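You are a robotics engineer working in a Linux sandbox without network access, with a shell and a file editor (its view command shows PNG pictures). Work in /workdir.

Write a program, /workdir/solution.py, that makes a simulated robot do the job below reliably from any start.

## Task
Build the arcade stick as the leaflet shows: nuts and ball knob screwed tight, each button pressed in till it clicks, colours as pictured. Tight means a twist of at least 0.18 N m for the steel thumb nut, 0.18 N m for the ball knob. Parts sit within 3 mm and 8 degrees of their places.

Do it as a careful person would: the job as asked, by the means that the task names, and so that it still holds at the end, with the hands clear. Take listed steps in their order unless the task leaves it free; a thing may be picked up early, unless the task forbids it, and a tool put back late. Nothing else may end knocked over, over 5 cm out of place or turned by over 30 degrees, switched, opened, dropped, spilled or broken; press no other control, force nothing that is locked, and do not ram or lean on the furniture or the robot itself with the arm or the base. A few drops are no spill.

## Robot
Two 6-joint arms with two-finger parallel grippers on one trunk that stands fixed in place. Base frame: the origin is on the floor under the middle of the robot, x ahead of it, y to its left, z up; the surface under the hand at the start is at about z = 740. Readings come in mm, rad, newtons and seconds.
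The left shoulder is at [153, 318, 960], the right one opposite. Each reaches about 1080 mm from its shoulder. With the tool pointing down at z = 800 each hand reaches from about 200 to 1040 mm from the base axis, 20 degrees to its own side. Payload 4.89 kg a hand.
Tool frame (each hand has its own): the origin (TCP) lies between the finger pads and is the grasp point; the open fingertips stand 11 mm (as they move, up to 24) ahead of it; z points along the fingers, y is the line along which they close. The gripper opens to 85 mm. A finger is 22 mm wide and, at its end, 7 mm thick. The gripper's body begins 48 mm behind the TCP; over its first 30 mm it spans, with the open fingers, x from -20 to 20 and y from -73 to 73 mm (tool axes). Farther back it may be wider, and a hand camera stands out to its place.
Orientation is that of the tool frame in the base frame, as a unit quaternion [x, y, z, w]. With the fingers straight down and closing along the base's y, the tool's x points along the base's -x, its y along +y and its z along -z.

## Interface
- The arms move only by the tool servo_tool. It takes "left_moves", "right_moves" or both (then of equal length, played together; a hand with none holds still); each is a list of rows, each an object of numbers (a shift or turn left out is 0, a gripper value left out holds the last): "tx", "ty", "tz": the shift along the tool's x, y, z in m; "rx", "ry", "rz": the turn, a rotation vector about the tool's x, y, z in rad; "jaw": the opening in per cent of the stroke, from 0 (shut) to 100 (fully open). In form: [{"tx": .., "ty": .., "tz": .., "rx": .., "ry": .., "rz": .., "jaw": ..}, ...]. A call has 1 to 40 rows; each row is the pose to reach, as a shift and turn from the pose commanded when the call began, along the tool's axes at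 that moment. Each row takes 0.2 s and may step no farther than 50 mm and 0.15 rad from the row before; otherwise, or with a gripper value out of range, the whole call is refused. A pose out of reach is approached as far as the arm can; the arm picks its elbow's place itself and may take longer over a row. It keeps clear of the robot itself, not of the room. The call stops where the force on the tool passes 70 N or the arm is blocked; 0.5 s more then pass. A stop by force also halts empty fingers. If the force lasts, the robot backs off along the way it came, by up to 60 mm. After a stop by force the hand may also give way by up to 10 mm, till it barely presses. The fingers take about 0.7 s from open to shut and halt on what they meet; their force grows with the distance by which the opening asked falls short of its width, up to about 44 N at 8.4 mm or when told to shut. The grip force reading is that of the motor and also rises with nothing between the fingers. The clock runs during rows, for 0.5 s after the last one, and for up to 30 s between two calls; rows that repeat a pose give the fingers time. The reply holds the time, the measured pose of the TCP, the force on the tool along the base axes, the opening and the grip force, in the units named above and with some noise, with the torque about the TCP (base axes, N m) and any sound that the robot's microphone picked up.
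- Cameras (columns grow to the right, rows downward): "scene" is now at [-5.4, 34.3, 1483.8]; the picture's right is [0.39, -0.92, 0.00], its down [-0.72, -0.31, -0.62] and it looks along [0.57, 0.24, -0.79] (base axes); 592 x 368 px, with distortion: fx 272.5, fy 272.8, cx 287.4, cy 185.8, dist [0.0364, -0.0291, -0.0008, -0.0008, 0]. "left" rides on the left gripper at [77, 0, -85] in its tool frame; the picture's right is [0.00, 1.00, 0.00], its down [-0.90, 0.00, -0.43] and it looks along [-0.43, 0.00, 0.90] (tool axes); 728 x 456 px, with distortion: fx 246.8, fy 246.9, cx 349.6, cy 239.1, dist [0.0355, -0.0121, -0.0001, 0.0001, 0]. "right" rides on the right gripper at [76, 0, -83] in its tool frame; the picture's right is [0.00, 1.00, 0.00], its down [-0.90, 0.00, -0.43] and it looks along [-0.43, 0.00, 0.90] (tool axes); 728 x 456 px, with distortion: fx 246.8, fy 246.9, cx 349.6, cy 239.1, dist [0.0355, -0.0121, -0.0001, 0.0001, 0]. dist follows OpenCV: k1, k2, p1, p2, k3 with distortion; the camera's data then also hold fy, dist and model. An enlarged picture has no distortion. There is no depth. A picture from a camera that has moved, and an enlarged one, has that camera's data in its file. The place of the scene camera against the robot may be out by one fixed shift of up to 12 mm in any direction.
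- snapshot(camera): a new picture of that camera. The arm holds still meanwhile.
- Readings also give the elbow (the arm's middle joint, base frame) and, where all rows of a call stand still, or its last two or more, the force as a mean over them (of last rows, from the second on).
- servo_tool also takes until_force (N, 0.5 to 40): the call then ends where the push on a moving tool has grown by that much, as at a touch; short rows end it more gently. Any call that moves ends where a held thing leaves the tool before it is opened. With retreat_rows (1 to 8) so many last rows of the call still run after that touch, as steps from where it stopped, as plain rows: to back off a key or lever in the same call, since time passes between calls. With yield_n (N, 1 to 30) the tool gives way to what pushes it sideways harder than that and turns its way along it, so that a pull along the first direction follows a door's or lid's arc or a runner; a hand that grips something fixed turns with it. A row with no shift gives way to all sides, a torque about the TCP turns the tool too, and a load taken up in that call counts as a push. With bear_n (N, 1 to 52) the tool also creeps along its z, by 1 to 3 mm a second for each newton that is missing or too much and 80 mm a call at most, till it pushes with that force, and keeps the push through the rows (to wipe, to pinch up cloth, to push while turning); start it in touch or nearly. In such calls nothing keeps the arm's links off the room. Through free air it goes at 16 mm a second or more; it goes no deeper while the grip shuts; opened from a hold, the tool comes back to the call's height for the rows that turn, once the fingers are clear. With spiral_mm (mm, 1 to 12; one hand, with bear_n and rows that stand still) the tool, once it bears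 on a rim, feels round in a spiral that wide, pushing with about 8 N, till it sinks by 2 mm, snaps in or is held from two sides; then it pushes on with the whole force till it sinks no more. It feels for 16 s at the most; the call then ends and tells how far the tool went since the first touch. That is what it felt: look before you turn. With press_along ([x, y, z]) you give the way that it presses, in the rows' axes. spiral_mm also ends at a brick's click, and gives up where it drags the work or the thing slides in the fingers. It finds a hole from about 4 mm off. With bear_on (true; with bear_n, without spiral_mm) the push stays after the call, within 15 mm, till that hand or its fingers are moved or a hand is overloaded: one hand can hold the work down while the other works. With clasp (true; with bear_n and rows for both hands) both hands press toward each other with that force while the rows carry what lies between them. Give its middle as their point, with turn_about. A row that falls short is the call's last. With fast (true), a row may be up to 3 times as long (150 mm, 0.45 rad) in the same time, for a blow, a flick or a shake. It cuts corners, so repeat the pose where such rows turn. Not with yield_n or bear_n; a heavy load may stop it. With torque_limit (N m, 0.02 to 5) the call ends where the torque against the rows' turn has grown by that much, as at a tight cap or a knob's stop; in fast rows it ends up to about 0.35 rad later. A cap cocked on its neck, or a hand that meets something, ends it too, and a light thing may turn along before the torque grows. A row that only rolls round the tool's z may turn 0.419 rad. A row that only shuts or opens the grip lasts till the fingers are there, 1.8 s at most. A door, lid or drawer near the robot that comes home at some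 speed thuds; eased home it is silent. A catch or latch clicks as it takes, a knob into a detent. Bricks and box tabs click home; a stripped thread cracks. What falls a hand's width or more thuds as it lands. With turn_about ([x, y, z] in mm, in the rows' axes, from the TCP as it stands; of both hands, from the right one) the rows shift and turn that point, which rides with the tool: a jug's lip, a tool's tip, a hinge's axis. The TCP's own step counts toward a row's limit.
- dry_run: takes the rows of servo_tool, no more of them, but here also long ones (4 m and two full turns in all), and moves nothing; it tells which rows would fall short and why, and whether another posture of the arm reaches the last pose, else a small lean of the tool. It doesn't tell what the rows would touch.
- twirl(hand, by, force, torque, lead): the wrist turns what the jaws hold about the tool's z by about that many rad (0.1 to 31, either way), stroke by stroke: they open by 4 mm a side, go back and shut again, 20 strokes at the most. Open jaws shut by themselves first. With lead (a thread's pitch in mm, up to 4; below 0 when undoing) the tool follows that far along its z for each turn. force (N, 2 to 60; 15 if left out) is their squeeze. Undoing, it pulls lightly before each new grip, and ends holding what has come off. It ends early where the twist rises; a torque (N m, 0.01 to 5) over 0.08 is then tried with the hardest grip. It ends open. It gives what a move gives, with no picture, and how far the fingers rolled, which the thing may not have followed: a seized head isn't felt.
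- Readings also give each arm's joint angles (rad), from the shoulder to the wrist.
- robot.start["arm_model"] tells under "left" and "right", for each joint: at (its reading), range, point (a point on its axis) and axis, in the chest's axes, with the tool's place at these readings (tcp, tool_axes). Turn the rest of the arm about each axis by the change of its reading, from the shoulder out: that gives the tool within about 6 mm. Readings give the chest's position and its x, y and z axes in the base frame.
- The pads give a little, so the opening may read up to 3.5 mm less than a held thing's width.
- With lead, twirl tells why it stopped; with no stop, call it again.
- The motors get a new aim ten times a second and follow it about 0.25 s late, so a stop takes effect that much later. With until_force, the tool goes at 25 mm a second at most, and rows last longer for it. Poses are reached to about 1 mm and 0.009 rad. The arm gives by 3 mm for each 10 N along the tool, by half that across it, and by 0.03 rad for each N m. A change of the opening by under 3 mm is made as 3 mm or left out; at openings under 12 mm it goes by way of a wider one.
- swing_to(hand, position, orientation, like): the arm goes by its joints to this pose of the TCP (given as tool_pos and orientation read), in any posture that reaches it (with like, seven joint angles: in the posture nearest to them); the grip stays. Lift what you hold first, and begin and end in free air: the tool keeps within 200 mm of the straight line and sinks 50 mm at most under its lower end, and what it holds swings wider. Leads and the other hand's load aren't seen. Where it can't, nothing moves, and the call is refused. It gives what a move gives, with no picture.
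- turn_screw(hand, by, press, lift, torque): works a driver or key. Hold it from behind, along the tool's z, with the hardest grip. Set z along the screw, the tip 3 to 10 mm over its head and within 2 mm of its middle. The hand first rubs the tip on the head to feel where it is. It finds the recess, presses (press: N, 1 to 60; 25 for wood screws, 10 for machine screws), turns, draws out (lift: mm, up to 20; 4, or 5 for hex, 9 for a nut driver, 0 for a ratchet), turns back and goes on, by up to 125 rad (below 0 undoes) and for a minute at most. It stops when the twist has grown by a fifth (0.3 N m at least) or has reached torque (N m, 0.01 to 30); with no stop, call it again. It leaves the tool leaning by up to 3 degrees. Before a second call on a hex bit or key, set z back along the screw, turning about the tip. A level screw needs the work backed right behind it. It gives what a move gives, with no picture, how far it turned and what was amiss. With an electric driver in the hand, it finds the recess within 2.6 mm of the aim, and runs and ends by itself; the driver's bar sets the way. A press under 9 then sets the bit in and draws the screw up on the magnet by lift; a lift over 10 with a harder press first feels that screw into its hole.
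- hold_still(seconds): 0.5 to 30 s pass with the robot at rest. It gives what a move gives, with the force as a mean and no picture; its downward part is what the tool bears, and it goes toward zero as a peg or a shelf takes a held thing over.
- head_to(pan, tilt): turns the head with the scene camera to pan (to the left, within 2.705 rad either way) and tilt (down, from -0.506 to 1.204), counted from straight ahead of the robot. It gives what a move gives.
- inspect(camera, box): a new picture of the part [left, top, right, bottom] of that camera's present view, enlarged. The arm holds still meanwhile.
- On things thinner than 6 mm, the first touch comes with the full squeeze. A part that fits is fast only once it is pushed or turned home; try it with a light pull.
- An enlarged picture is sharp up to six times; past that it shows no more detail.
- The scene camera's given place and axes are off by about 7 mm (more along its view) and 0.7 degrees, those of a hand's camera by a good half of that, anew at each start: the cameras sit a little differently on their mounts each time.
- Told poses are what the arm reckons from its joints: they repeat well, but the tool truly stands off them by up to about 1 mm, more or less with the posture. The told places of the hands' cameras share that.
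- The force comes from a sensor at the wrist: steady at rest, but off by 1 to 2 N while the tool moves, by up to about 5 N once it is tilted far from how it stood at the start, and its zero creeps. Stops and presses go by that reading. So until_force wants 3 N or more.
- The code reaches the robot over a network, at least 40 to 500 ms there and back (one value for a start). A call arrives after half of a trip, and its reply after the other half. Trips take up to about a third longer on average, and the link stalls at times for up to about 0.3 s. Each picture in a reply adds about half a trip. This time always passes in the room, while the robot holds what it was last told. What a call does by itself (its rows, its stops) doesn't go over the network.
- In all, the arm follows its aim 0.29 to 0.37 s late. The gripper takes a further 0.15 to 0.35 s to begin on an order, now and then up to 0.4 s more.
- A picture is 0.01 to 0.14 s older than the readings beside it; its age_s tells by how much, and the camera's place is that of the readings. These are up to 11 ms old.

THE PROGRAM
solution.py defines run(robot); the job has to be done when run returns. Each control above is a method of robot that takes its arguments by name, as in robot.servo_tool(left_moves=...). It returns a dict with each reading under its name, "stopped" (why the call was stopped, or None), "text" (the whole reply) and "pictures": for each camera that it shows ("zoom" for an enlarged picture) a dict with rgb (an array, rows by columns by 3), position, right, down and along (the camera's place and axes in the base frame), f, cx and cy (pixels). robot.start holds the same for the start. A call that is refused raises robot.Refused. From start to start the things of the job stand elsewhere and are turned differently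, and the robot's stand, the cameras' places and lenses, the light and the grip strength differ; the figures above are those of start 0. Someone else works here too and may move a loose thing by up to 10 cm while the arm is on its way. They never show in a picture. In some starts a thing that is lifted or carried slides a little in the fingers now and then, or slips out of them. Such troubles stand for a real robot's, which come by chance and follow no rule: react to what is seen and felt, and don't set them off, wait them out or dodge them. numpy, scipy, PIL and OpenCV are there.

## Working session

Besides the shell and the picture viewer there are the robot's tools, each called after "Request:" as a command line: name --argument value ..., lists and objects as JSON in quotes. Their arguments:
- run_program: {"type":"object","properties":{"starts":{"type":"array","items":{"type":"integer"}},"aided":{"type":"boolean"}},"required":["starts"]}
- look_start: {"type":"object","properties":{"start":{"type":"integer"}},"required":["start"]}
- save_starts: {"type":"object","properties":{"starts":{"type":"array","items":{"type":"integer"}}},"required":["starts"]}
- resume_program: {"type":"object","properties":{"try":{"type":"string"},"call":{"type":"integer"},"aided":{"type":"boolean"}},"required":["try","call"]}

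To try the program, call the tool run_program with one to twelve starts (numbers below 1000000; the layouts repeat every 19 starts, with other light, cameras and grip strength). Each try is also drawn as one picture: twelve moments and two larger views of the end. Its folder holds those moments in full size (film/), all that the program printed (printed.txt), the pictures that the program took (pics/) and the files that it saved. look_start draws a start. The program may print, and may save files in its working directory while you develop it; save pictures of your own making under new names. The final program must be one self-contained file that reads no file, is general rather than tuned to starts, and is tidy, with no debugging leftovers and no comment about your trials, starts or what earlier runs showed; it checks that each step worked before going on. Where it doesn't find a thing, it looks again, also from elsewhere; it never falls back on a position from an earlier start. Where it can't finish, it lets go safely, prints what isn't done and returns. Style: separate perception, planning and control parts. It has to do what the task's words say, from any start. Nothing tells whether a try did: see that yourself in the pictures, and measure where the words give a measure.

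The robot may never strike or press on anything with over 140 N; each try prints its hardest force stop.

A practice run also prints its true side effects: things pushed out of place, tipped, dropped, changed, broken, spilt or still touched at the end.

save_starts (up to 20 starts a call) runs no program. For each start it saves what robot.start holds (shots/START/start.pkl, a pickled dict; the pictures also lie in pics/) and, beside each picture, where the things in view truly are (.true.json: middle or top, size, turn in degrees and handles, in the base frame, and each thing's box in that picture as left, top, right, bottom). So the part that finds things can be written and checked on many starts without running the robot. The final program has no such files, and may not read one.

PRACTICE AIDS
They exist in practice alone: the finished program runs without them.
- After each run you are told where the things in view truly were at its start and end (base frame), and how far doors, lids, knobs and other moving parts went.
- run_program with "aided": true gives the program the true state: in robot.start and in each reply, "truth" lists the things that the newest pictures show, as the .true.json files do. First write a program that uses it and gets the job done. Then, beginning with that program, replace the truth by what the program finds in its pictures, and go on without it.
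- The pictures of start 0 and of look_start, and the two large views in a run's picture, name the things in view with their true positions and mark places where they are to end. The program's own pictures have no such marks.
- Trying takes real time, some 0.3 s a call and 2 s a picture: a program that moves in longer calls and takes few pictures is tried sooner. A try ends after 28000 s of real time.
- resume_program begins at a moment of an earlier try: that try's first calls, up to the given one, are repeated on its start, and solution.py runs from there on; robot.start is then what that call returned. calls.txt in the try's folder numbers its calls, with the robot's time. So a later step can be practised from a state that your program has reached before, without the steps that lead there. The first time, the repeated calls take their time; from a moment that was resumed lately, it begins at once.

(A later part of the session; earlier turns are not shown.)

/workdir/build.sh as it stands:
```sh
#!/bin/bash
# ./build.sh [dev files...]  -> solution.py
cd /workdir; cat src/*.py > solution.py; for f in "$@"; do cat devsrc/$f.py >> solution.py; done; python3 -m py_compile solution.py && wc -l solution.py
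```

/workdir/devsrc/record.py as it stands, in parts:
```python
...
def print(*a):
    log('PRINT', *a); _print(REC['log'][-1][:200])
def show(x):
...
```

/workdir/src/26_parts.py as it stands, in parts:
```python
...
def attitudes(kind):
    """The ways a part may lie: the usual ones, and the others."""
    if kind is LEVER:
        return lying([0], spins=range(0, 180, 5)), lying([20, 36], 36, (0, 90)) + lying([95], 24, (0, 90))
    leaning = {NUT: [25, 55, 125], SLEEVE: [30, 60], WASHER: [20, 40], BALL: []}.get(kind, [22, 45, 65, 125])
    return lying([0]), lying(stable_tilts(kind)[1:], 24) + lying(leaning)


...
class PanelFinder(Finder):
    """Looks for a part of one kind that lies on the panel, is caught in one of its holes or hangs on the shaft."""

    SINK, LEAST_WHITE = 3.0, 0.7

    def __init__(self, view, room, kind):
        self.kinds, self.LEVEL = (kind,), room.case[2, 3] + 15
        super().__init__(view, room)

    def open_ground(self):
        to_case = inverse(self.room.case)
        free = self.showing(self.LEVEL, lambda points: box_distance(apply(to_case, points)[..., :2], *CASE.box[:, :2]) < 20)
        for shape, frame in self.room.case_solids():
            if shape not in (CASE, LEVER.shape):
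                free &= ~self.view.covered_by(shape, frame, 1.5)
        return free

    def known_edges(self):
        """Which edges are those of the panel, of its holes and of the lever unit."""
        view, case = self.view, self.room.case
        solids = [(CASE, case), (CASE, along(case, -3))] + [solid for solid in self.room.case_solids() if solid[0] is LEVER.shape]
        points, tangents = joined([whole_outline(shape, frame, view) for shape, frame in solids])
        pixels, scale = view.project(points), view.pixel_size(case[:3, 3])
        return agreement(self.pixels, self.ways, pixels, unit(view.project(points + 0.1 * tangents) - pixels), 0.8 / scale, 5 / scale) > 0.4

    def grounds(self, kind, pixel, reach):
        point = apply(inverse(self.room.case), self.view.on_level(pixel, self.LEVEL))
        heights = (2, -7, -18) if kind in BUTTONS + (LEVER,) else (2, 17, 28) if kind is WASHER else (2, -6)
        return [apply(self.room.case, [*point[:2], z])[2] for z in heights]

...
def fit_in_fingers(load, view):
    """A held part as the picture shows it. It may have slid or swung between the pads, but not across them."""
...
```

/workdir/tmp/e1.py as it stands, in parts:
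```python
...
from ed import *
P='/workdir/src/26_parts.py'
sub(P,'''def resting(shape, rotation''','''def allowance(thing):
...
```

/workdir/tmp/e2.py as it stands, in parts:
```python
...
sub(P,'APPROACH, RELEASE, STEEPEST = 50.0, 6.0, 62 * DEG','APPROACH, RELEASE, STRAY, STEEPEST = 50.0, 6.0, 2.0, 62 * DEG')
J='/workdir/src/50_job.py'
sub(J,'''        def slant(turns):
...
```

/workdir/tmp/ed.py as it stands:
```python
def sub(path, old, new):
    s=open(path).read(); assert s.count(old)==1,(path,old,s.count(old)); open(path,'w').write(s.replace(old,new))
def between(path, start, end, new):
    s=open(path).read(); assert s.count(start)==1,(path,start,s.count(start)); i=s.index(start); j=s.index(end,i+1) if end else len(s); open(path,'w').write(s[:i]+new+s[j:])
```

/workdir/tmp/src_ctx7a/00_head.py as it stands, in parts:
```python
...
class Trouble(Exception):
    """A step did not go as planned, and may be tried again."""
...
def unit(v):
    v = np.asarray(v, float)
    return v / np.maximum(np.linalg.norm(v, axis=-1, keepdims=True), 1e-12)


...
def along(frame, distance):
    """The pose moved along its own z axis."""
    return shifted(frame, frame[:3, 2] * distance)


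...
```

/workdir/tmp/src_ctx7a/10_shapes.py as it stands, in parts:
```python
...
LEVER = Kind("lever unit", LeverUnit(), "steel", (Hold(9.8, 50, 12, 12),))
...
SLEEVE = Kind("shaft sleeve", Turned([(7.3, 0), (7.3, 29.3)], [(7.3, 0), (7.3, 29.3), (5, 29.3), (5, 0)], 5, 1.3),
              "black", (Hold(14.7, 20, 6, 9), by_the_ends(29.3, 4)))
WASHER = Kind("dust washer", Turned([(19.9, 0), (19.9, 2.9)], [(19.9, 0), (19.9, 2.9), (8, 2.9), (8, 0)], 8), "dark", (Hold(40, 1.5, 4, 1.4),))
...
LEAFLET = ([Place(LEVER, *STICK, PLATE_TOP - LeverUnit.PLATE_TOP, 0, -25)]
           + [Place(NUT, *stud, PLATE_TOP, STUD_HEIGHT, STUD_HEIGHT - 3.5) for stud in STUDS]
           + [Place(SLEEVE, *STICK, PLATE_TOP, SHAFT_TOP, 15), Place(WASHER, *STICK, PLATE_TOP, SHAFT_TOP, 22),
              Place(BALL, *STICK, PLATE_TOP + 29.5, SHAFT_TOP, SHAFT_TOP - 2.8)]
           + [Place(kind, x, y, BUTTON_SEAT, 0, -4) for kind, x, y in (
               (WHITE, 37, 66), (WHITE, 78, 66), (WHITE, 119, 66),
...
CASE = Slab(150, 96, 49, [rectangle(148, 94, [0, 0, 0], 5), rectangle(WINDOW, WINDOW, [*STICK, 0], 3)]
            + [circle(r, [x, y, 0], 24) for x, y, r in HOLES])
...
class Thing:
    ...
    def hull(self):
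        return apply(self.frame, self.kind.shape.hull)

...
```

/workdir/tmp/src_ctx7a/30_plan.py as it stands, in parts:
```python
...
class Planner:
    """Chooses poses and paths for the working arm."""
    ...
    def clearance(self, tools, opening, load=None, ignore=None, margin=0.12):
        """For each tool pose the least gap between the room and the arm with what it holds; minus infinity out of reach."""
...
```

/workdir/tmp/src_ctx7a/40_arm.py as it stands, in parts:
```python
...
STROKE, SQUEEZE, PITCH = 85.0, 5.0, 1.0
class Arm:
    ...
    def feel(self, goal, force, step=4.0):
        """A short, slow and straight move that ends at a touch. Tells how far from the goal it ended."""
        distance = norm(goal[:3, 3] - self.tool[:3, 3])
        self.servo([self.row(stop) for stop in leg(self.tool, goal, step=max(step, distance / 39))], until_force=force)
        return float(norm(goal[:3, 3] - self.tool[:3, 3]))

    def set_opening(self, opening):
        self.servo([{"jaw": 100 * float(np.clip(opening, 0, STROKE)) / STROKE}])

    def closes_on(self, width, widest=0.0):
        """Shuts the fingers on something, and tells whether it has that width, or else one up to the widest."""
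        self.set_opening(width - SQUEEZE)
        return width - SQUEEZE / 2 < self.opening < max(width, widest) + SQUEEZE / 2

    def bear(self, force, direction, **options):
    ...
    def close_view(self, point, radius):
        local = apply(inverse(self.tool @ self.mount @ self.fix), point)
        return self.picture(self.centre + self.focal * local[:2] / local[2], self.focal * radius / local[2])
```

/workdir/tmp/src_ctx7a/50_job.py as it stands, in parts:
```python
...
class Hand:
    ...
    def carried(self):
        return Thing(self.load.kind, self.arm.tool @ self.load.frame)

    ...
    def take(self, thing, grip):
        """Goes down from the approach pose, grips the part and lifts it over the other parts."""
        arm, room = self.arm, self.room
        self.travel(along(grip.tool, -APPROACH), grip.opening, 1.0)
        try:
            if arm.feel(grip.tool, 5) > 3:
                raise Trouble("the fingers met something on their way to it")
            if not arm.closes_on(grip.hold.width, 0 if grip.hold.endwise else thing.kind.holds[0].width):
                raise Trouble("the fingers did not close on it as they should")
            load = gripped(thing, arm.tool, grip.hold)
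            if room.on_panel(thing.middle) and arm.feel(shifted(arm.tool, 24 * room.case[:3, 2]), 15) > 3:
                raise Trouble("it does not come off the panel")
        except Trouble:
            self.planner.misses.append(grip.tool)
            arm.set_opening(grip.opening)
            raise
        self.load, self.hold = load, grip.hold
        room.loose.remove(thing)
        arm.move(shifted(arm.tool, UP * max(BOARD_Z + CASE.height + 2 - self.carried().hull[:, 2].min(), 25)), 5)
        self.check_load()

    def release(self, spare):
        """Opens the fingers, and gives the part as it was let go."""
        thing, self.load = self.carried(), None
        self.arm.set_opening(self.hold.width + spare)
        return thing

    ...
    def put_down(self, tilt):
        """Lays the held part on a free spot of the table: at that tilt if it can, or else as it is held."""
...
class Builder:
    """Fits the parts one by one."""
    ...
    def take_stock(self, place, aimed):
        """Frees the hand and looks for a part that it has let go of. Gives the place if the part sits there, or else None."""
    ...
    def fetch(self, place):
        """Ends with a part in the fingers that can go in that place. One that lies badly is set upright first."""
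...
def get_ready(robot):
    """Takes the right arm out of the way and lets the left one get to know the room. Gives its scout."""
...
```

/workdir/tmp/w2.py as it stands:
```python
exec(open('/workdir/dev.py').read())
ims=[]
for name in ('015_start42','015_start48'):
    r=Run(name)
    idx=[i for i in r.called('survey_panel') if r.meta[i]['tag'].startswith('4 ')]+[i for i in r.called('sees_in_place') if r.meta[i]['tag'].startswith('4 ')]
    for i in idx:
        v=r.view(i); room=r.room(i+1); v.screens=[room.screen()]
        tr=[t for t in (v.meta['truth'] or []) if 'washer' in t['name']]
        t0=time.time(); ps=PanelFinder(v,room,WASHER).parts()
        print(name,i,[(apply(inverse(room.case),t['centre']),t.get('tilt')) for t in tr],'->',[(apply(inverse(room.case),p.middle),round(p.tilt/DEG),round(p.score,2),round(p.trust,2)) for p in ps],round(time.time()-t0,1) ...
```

```bash
cd /workdir && python3 - <<'E'
import sys; sys.path.insert(0,'tmp')
from ed import *
p='src/26_parts.py'
sub(p,'''            if shape not in (CASE, LEVER.shape):
''','''            if shape is not CASE and shape not in self.STICK_SHAPES:
''')
sub(p,'''    SINK, LEAST_WHITE = 3.0, 0.7
''','''    SINK, LEAST_WHITE, STICK_SHAPES = 3.0, 0.7, (LEVER.shape, SLEEVE.shape)
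''')
sub(p,'''if solid[0] is LEVER.shape]''','''if solid[0] in self.STICK_SHAPES]''')
sub(p,'''of its holes and of the lever unit."""''','''of its holes and of the stick."""''')
sub(p,"WASHER: [20, 40]","WASHER: [20, 45]")
sub(p,"(2, 17, 28) if kind is WASHER","(2, 17, 33) if kind is WASHER")
E
python3 tmp/w2.py; for f in runs/01[234]_start*/log.txt; do grep -H -B1 "PRINT.*left the fingers" $f | cut -c1-170; done
```

```text
015_start42 51 [(array([-93.97,  -4.35,  32.99]), 47)] -> [] 0.3
015_start42 52 [(array([-93.75,  -4.89,  33.01]), 47)] -> [] 0.1
015_start42 57 [(array([-93.43,  -4.27,  33.  ]), 47)] -> [(array([-94.51,  -5.45,  32.2 ]), 49, 0.83, np.float64(0.66))] 0.6
015_start42 58 [(array([-93.38,  -4.38,  33.49]), 47)] -> [] 0.3
015_start42 74 [(array([-93.5 ,  -4.17,  33.26]), 47)] -> [(array([-99.07,   1.65,  16.89]), 44, 0.65, np.float64(0.58))] 0.4
015_start42 75 [(array([-93.  ,  -4.58,  33.19]), 47)] -> [] 0.3
015_start42 94 [(array([-93.15,  -4.46,  32.74]), 47)] -> [(array([-96.3 , -11.72,  16.91]), 44, 0.65, np.float64(0.59))] 0.4
015_start42 95 [(array([-93.03,  -4.91,  33.23]), 47)] -> [] 0.1
015_start42 104 [(array([-93.7 ,  -4.24,  32.8 ]), 47)] -> [(array([-94.33,  -5.86,  32.2 ]), 49, 0.82, np.float64(0.63))] 0.5
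015_start42 105 [(array([-93.83,  -4.29,  33.33]), 47)] -> [] 0.2
015_start42 147 [(array([-93.33,  -4.37,  32.86]), 47)] -> [(array([-102.03,   -3.55,   17.09]), 45, 0.67, np.float64(0.61))] 0.2
015_start42 148 [(array([-93.11,  -4.89,  33.  ]), 47)] -> [] 0.3
015_start42 171 [(array([-93.26,  -4.81,  32.98]), 47)] -> [(array([-94.37,  -4.44,  32.13]), 48, 0.74, np.float64(0.57))] 0.4
015_start42 172 [(array([-93.23,  -4.98,  33.1 ]), 47)] -> [] 0.1
015_start42 49 [(array([-94.19,  -4.44,  33.04]), 47)] -> [(array([-94.94,  -5.65,  34.43]), 0, 0.68, np.float64(0.71))] 0.3
015_start42 50 [(array([-93.68,  -4.3 ,  33.35]), 47)] -> [] 0.2
015_start48 57 [(array([-94.42,  -6.48,  31.98]), 50)] -> [] 0.3
015_start48 58 [(array([-94.62,  -5.93,  32.13]), 50)] -> [] 0.2
015_start48 62 [(array([-94.5 ,  -6.52,  31.62]), 50)] -> [(array([-92.1 ,  -9.63,  18.56]), 48, 0.65, np.float64(0.58))] 0.3
015_start48 63 [(array([-94.91,  -5.44,  31.6 ]), 50)] -> [] 0.2
015_start48 75 [(array([-94.42,  -6.18,  31.49]), 50)] -> [] 0.3
015_start48 76 [(array([-94.47,  -5.29,  32.36]), 50)] -> [] 0.2
015_start48 111 [(array([-94.09,  -6.03,  32.02]), 50)] -> [(array([-101.12,  -12.17,   18.26]), 49, 0.75, np.float64(0.66))] 0.3
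015_start48 112 [(array([-94.34,  -5.05,  32.39]), 50)] -> [] 0.2
015_start48 128 [(array([-93.99,  -6.26,  31.63]), 50)] -> [(array([-85.74, -11.05,  17.78]), 48, 0.54, np.float64(0.48))] 0.4
015_start48 129 [(array([-94.45,  -5.62,  32.3 ]), 50)] -> [] 0.2
015_start48 174 [(array([-94.1 ,  -6.16,  31.76]), 50)] -> [(array([-92.74,  -7.77,  33.36]), 52, 0.78, np.float64(0.61))] 0.3
015_start48 175 [(array([-93.95,  -5.41,  33.04]), 50)] -> [] 0.1
015_start48 202 [(array([-94.67,  -6.4 ,  32.15]), 50)] -> [(array([-105.44,  -94.32,   17.22]), 45, 0.59, np.float64(0.48))] 0.4
015_start48 203 [(array([-94.62,  -5.32,  32.48]), 50)] -> [] 0.2
015_start48 55 [(array([-94.05,  -6.59,  31.9 ]), 50)] -> [(array([-88.94, -10.  ,  17.82]), 47, 0.6, np.float64(0.53))] 0.4
015_start48 56 [(array([-94.39,  -6.67,  31.69]), 50)] -> [] 0.3
runs/013_start14/log.txt-[1055 s c384 p74] set_in (<place yellow button 78.00 16.00>) RAISED Trouble('it has left the fingers')
runs/013_start14/log.txt:[1055 s c384 p74] PRINT yellow button: it has left the fingers
runs/013_start17/log.txt-[958 s c368 p70] put_down (90) RAISED Trouble('it has left the fingers')
runs/013_start17/log.txt:[958 s c368 p70] PRINT ball knob: it has left the fingers
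runs/013_start3/log.txt-[388 s c109 p29] set_in (<place thumb nut -92.00 41.00>) RAISED Trouble('it has left the fingers')
runs/013_start3/log.txt:[388 s c109 p29] PRINT thumb nut: it has left the fingers
--
runs/013_start3/log.txt-[838 s c260 p61] put_down (15) RAISED Trouble('it has left the fingers')
runs/013_start3/log.txt:[838 s c260 p61] PRINT ball knob: it has left the fingers
```

```bash
cd /workdir && cp tmp/src_ctx7a/26_parts.py src/26_parts.py && python3 - <<'E'
import sys; sys.path.insert(0,'tmp')
from ed import *
sub('src/40_arm.py','''        return width - SQUEEZE / 2 < self.opening < max(width, widest) + SQUEEZE / 2
''','''        return not self.stopped and width - SQUEEZE / 2 < self.opening < max(width, widest) + SQUEEZE / 2
''')
sub('src/50_job.py','''                raise Trouble("the fingers met something on their way to it")
''','''                raise Trouble("the fingers met something on their way to it")
            if np.ptp(thing.hull[:, 2]) < 7 and self.planner.clearance([grip.tool], grip.hold.width, ignore=thing)[0] < 4:
                self.feel_for_ground(grip)
''')
sub('src/50_job.py','''    def release(self, spare):
''','''    def feel_for_ground(self, grip):
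        """Sets the fingertips down beside a flat part, so that they do not ride up over its rim as they shut."""
        self.arm.set_opening(min(grip.opening, grip.hold.width + 5))
        self.arm.feel(along(grip.tool, 3), 3, step=1.0)

    def release(self, spare):
''')
E
grep -h "closes_on" runs/01[345]_start*/log.txt | grep -c . ; grep -h "closes_on" runs/01[345]_start*/log.txt | grep "True" | grep stopped | cut -c1-220
cat > devsrc/flat.py <<'E'


# ---------------- development: take the washer off the table again and again ----------------
def _run(robot):
    scout = get_ready(robot); b = Builder(scout); rng = np.random.default_rng(int(robot.start['left_tool_pos'][0]))
    REC['tag'] = '4 washer'
    spots = Planner.spots
    def shuffled(self, *a):
        s = spots(self, *a); return s[rng.permutation(min(len(s), 250))]
    Planner.spots = shuffled
    for i in range(9):
        try:
            b.fetch(LEAFLET[4])
            got = fit_in_fingers(b.hand.load, b.arm.close_view(b.hand.carried().middle, 40))
            print('GOT', i, show(got), b.arm.opening)
            b.hand.load = got
            b.hand.put_down(0)
        except Trouble as t:
            print('TROUBLE', i, t); b.take_stock(LEAFLET[4], None)
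E
./build.sh record flat
```

```text
932
[700 s c228 p58] closes_on (40 40)  -> True at [633.1 597.1 776.1] F[-2.4, -2.6, 11.8] w39.3 stopped in row 1 (left hand): the force on the tool passed its limit at 70 N (the readings  
2236 solution.py
```

Request:
run_program --starts '[39,40,44,46]' --aided true

```text
start 39: the program ran to its end; ended at 304 s after 178 calls; force stops 0; side effects: none; picture: runs/016_start39/film.png
truly, at the start (base frame, mm): arcade stick case middle [574.0, 374.0, 782.0], turned 23.0 degrees; lever unit middle [774.0, 690.0, 788.0], turned -60.0 degrees; shaft sleeve middle [544.0, 571.0, 767.0], turned -97.0 degrees; dust washer middle [671.0, 619.0, 765.0], turned -90.0 degrees; steel thumb nut middle [555.0, 664.0, 759.0], turned -51.0 degrees; steel thumb nut middle [510.0, 614.0, 747.0], turned 69.0 degrees; ball knob middle [662.0, 788.0, 756.0], turned -155.0 degrees; blue arcade button middle [614.0, 120.0, 766.0], turned 167.0 degrees; red arcade button middle [834.0, -80.0, 754.0], turned 60.0 degrees; yellow arcade button middle [787.0, 168.0, 766.0], turned -59.0 degrees; green arcade button middle [506.0, -60.0, 754.0], turned -95.0 degrees; green arcade button middle [788.0, 247.0, 766.0], turned 42.0 degrees; yellow arcade button middle [590.0, -87.0, 754.0], turned 86.0 degrees; red arcade button middle [681.0, 157.0, 766.0], turned -47.0 degrees; blue arcade button middle [509.0, 6.0, 756.0], turned -77.0 degrees; small white button middle [834.0, 69.0, 766.0], turned -110.0 degrees
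truly, at the end (base frame, mm): arcade stick case middle [574.0, 374.0, 782.0], turned 23.0 degrees; lever unit middle [774.0, 690.0, 788.0], turned -60.0 degrees; shaft sleeve middle [544.0, 571.0, 767.0], turned -97.0 degrees; dust washer middle [488.0, 103.0, 741.0], turned -30.0 degrees; steel thumb nut middle [555.0, 664.0, 759.0], turned -51.0 degrees; steel thumb nut middle [510.0, 614.0, 747.0], turned 69.0 degrees; ball knob middle [662.0, 788.0, 756.0], turned -155.0 degrees; blue arcade button middle [614.0, 120.0, 766.0], turned 167.0 degrees; red arcade button middle [834.0, -80.0, 754.0], turned 60.0 degrees; yellow arcade button middle [787.0, 168.0, 766.0], turned -59.0 degrees; green arcade button middle [506.0, -60.0, 754.0], turned -95.0 degrees; green arcade button middle [788.0, 247.0, 766.0], turned 42.0 degrees; yellow arcade button middle [590.0, -87.0, 754.0], turned 86.0 degrees; red arcade button middle [681.0, 157.0, 766.0], turned -47.0 degrees; blue arcade button middle [509.0, 6.0, 756.0], turned -77.0 degrees; small white button middle [834.0, 69.0, 766.0], turned -110.0 degrees
[78 s c42 p18] PRINT GOT 0 <dust washer [-0.5 -0.  18.9] t179 s0.85 tr0.00> 40.0
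[102 s c58 p21] PRINT GOT 1 <dust washer [ 0.9 -0.  21.1] t178 s0.86 tr0.00> 38.4
[128 s c74 p24] PRINT GOT 2 <dust washer [ 0.7  0.  21.1] t178 s0.86 tr0.00> 38.4
[155 s c90 p27] PRINT GOT 3 <dust washer [ 0.5  0.  21.2] t178 s0.81 tr0.00> 38.4
[180 s c106 p30] PRINT GOT 4 <dust washer [-0.3  0.  21.5] t179 s0.84 tr0.00> 38.7
[207 s c122 p33] PRINT GOT 5 <dust washer [-0.   0.  21.6] t179 s0.88 tr0.00> 38.4
[233 s c138 p36] PRINT GOT 6 <dust washer [ 0.1  0.  20.9] t178 s0.86 tr0.00> 38.4
[261 s c155 p39] PRINT GOT 7 <dust washer [ 0.5  0.  21.3] t178 s0.89 tr0.00> 38.7
[291 s c172 p42] PRINT GOT 8 <dust washer [ 0.2  0.1 20.6] t178 s0.84 tr0.00> 38.4
[303 s c178 p42] PRINT end 0

start 40: the program ran to its end; ended at 335 s after 177 calls; force stops 0; side effects: none; picture: runs/016_start40/film.png
truly, at the start (base frame, mm): arcade stick case middle [611.0, 394.0, 785.0], turned -90.0 degrees; lever unit middle [753.0, 716.0, 788.0], turned 4.0 degrees; shaft sleeve middle [633.0, 804.0, 755.0], turned 82.0 degrees; dust washer middle [621.0, 669.0, 765.0], turned -90.0 degrees; steel thumb nut middle [480.0, 533.0, 752.0], turned -57.0 degrees; steel thumb nut middle [583.0, 773.0, 759.0], turned -99.0 degrees; ball knob middle [498.0, 729.0, 768.0], turned 37.0 degrees; blue arcade button middle [594.0, 69.0, 766.0], turned 165.0 degrees; red arcade button middle [451.0, 319.0, 754.0], turned -10.0 degrees; yellow arcade button middle [740.0, -40.0, 754.0], turned 6.0 degrees; green arcade button middle [519.0, 104.0, 766.0], turned -119.0 degrees; green arcade button middle [731.0, 516.0, 766.0], turned -159.0 degrees; yellow arcade button middle [468.0, 121.0, 754.0], turned -17.0 degrees; red arcade button middle [528.0, 213.0, 766.0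], turned -88.0 degrees; blue arcade button middle [474.0, -17.0, 754.0], turned 129.0 degrees; small white button middle [586.0, 180.0, 766.0], turned -95.0 degrees
truly, at the end (base frame, mm): arcade stick case middle [611.0, 394.0, 785.0], turned -90.0 degrees; lever unit middle [753.0, 716.0, 788.0], turned 4.0 degrees; shaft sleeve middle [633.0, 804.0, 755.0], turned 82.0 degrees; dust washer middle [402.0, 374.0, 741.0], turned -89.0 degrees; steel thumb nut middle [480.0, 533.0, 752.0], turned -57.0 degrees; steel thumb nut middle [583.0, 773.0, 759.0], turned -99.0 degrees; ball knob middle [498.0, 729.0, 768.0], turned 37.0 degrees; blue arcade button middle [594.0, 69.0, 766.0], turned 165.0 degrees; red arcade button middle [451.0, 319.0, 754.0], turned -10.0 degrees; yellow arcade button middle [740.0, -40.0, 754.0], turned 6.0 degrees; green arcade button middle [519.0, 104.0, 766.0], turned -119.0 degrees; green arcade button middle [731.0, 516.0, 766.0], turned -159.0 degrees; yellow arcade button middle [468.0, 121.0, 754.0], turned -17.0 degrees; red arcade button middle [528.0, 213.0, 766.0], turned -88.0 degrees; blue arcade button middle [474.0, -17.0, 754.0], turned 129.0 degrees; small white button middle [586.0, 180.0, 766.0], turned -95.0 degrees
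[88 s c42 p18] PRINT GOT 0 <dust washer [ 0.8  0.1 18.2] t179 s0.86 tr0.00> 40.0
[117 s c58 p21] PRINT GOT 1 <dust washer [ 0.8  0.1 21.6] t179 s0.81 tr0.00> 40.0
[147 s c74 p24] PRINT GOT 2 <dust washer [ 1.1  0.1 20.9] t178 s0.83 tr0.00> 40.0
[176 s c90 p27] PRINT GOT 3 <dust washer [ 1.3  0.1 21.6] t179 s0.87 tr0.00> 40.0
[207 s c107 p30] PRINT GOT 4 <dust washer [-0.2  0.1 22. ] t179 s0.87 tr0.00> 40.0
[240 s c124 p33] PRINT GOT 5 <dust washer [ 1.2  0.1 21.5] t178 s0.86 tr0.00> 40.0
[267 s c140 p36] PRINT GOT 6 <dust washer [ 0.4  0.  22.3] t179 s0.85 tr0.00> 40.0
[294 s c156 p39] PRINT GOT 7 <dust washer [-0.1  0.1 22.3] t179 s0.82 tr0.00> 40.0
[323 s c172 p42] PRINT GOT 8 <dust washer [ 1.1  0.  21.8] t179 s0.87 tr0.00> 40.0
[335 s c177 p42] PRINT end 0

start 44: the program ran to its end; ended at 328 s after 181 calls; force stops 0; side effects: none; picture: runs/016_start44/film.png
truly, at the start (base frame, mm): arcade stick case middle [579.0, 401.0, 780.0], turned 163.0 degrees; lever unit middle [823.0, 394.0, 788.0], turned 9.0 degrees; shaft sleeve middle [665.0, 585.0, 767.0], turned -79.0 degrees; dust washer middle [721.0, 669.0, 765.0], turned -90.0 degrees; steel thumb nut middle [835.0, 723.0, 759.0], turned -114.0 degrees; steel thumb nut middle [656.0, 623.0, 759.0], turned -82.0 degrees; ball knob middle [716.0, 827.0, 756.0], turned -24.0 degrees; blue arcade button middle [851.0, 80.0, 766.0], turned 28.0 degrees; red arcade button middle [662.0, 63.0, 766.0], turned 77.0 degrees; yellow arcade button middle [567.0, 164.0, 756.0], turned -98.0 degrees; green arcade button middle [823.0, 201.0, 766.0], turned -101.0 degrees; green arcade button middle [629.0, 159.0, 766.0], turned -67.0 degrees; yellow arcade button middle [789.0, -44.0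, 754.0], turned -14.0 degrees; red arcade button middle [678.0, -4.0, 766.0], turned 92.0 degrees; blue arcade button middle [751.0, 75.0, 766.0], turned 97.0 degrees; small white button middle [575.0, 40.0, 753.0], turned 78.0 degrees
truly, at the end (base frame, mm): arcade stick case middle [579.0, 401.0, 780.0], turned 163.0 degrees; lever unit middle [823.0, 394.0, 788.0], turned 9.0 degrees; shaft sleeve middle [665.0, 585.0, 767.0], turned -79.0 degrees; dust washer middle [759.0, 736.0, 753.0], turned -104.0 degrees; steel thumb nut middle [835.0, 723.0, 759.0], turned -114.0 degrees; steel thumb nut middle [656.0, 623.0, 759.0], turned -82.0 degrees; ball knob middle [716.0, 827.0, 756.0], turned -24.0 degrees; blue arcade button middle [851.0, 80.0, 766.0], turned 28.0 degrees; red arcade button middle [662.0, 63.0, 766.0], turned 77.0 degrees; yellow arcade button middle [567.0, 164.0, 756.0], turned -98.0 degrees; green arcade button middle [823.0, 201.0, 766.0], turned -101.0 degrees; green arcade button middle [629.0, 159.0, 766.0], turned -67.0 degrees; yellow arcade button middle [789.0, -44.0, 754.0], turned -14.0 degrees; red arcade button middle [678.0, -4.0, 766.0], turned 92.0 degrees; blue arcade button middle [751.0, 75.0, 766.0], turned 97.0 degrees; small white button middle [575.0, 40.0, 753.0], turned 78.0 degrees
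[84 s c46 p20] PRINT GOT 0 <dust washer [ 0.3  0.1 18.6] t179 s0.89 tr0.00> 40.0
[113 s c62 p23] PRINT GOT 1 <dust washer [ 0.4  0.1 22.3] t179 s0.83 tr0.00> 39.2
[142 s c78 p26] PRINT GOT 2 <dust washer [ 0.1  0.2 22. ] t180 s0.88 tr0.00> 38.7
[172 s c94 p29] PRINT GOT 3 <dust washer [ 0.   0.1 21.4] t179 s0.88 tr0.00> 38.7
[203 s c110 p32] PRINT GOT 4 <dust washer [-0.4  0.1 21.2] t179 s0.87 tr0.00> 38.7
[231 s c126 p35] PRINT GOT 5 <dust washer [-0.2  0.1 21. ] t178 s0.87 tr0.00> 38.7
[234 s c127 p35] PRINT TROUBLE 5 it has left the fingers
[258 s c143 p40] PRINT GOT 6 <dust washer [ 0.7  0.1 21.2] t178 s0.88 tr0.00> 38.7
[286 s c160 p43] PRINT GOT 7 <dust washer [-0.2  0.1 21.5] t179 s0.83 tr0.00> 38.7
[316 s c176 p46] PRINT GOT 8 <dust washer [ 0.   0.1 21.6] t179 s0.88 tr0.00> 38.7
[327 s c181 p46] PRINT end 0

start 46: the program ran to its end; ended at 333 s after 177 calls; force stops 0; side effects: none; picture: runs/016_start46/film.png
truly, at the start (base frame, mm): arcade stick case middle [761.0, 344.0, 785.0], turned -90.0 degrees; lever unit middle [930.0, 603.0, 788.0], turned -95.0 degrees; shaft sleeve middle [889.0, 761.0, 755.0], turned 75.0 degrees; dust washer middle [771.0, 619.0, 765.0], turned -90.0 degrees; steel thumb nut middle [873.0, 728.0, 759.0], turned -117.0 degrees; steel thumb nut middle [898.0, 419.0, 759.0], turned 125.0 degrees; ball knob middle [777.0, 805.0, 756.0], turned -74.0 degrees; blue arcade button middle [617.0, 91.0, 754.0], turned -119.0 degrees; red arcade button middle [910.0, 45.0, 766.0], turned 151.0 degrees; yellow arcade button middle [671.0, 122.0, 766.0], turned -176.0 degrees; green arcade button middle [867.0, -37.0, 766.0], turned -80.0 degrees; green arcade button middle [613.0, 331.0, 756.0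], turned -88.0 degrees; yellow arcade button middle [748.0, -79.0, 754.0], turned -61.0 degrees; red arcade button middle [698.0, 170.0, 766.0], turned -91.0 degrees; blue arcade button middle [616.0, 261.0, 759.0], turned -112.0 degrees; small white button middle [781.0, 179.0, 766.0], turned 175.0 degrees
truly, at the end (base frame, mm): arcade stick case middle [761.0, 344.0, 785.0], turned -90.0 degrees; lever unit middle [930.0, 603.0, 788.0], turned -95.0 degrees; dust washer middle [771.0, 64.0, 753.0], turned -152.0 degrees; steel thumb nut middle [898.0, 419.0, 759.0], turned 125.0 degrees; ball knob middle [777.0, 805.0, 756.0], turned -74.0 degrees; blue arcade button middle [617.0, 91.0, 754.0], turned -119.0 degrees; red arcade button middle [910.0, 45.0, 766.0], turned 151.0 degrees; yellow arcade button middle [671.0, 122.0, 766.0], turned -176.0 degrees; green arcade button middle [867.0, -37.0, 766.0], turned -80.0 degrees; green arcade button middle [613.0, 331.0, 756.0], turned -88.0 degrees; yellow arcade button middle [748.0, -79.0, 754.0], turned -61.0 degrees; red arcade button middle [698.0, 170.0, 766.0], turned -91.0 degrees; blue arcade button middle [616.0, 261.0, 759.0], turned -112.0 degrees; small white button middle [781.0, 179.0, 766.0], turned 175.0 degrees; small white button middle [680.0, -70.0, 754.0], turned -77.0 degrees; small white button middle [605.0, -33.0, 753.0], turned 92.0 degrees
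[89 s c44 p19] PRINT GOT 0 <dust washer [ 0.5  0.1 19. ] t178 s0.82 tr0.00> 40.0
[116 s c60 p22] PRINT GOT 1 <dust washer [ 0.3  0.1 21.6] t178 s0.79 tr0.00> 40.0
[145 s c76 p25] PRINT GOT 2 <dust washer [-0.8  0.2 22.2] t179 s0.81 tr0.00> 40.0
[174 s c92 p28] PRINT GOT 3 <dust washer [-0.1  0.1 21.9] t179 s0.74 tr0.00> 40.0
[206 s c108 p31] PRINT GOT 4 <dust washer [-0.8  0.2 22.2] t179 s0.82 tr0.00> 40.0
[235 s c124 p34] PRINT GOT 5 <dust washer [ 0.3  0.2 22.3] t180 s0.81 tr0.00> 39.0
[265 s c140 p37] PRINT GOT 6 <dust washer [-0.2  0.2 21.8] t179 s0.79 tr0.00> 39.0
[293 s c156 p40] PRINT GOT 7 <dust washer [-0.2  0.1 22.1] t179 s0.80 tr0.00> 39.0
[321 s c172 p43] PRINT GOT 8 <dust washer [-0.1  0.2 21.8] t179 s0.85 tr0.00> 39.0
[332 s c177 p43] PRINT end 0
```

```bash
cd /workdir && ./build.sh && cp -r src tmp/src_ctx7b && python3 - <<'E'
import ast,re,collections
s=open('/workdir/solution.py').read(); t=ast.parse(s)
defs=[]
for n in ast.walk(t):
    if isinstance(n,(ast.FunctionDef,ast.ClassDef)): defs.append(n.name)
    if isinstance(n,(ast.Import,ast.ImportFrom)): defs+= [(a.asname or a.name) for a in n.names]
for n in list(t.body)+[m for c in t.body if isinstance(c,ast.ClassDef) for m in c.body]:
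    if isinstance(n,ast.Assign):
        for x in ast.walk(n.targets[0]):
            if isinstance(x,ast.Name): defs.append(x.id)
words=collections.Counter(re.findall(r'\w+',s))
print('unused:',[d for d in set(defs) if words[d]<2 and not d.startswith('__')])
for f in ast.walk(t):
    if isinstance(f,ast.FunctionDef):
        st={x.id for x in ast.walk(f) if isinstance(x,ast.Name) and isinstance(x.ctx,ast.Store)}|{a.arg for a in f.args.args}
        ld={x.id for x in ast.walk(f) if isinstance(x,ast.Name) and isinstance(x.ctx,ast.Load)}
        u=st-ld-{'_','self'}
        if u: print(f.name,u)
print('longest line',max(map(len,s.splitlines())))
print([l for l in s.splitlines() if re.search(r'open\(|pickle|truth|import os|sleep|start \d|trial',l)])
print([l.strip()[:100] for l in s.splitlines() if 'print(' in l])
E
md5sum solution.py
```

```text
2134 solution.py
unused: ['run']
outline {'eye'}
grounds {'reach'}
longest line 157
[]
['print(f"{place.kind.name}: {trouble}")', 'print(f"getting ready: {trouble}")', 'print(f"Stopped, since {reason}.")', 'print("Not fitted: " + ", ".join(place.kind.name for place in todo) if todo else "The arcade stick i']
b84d535babe1e23641a20f4e6223565b  solution.py
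```

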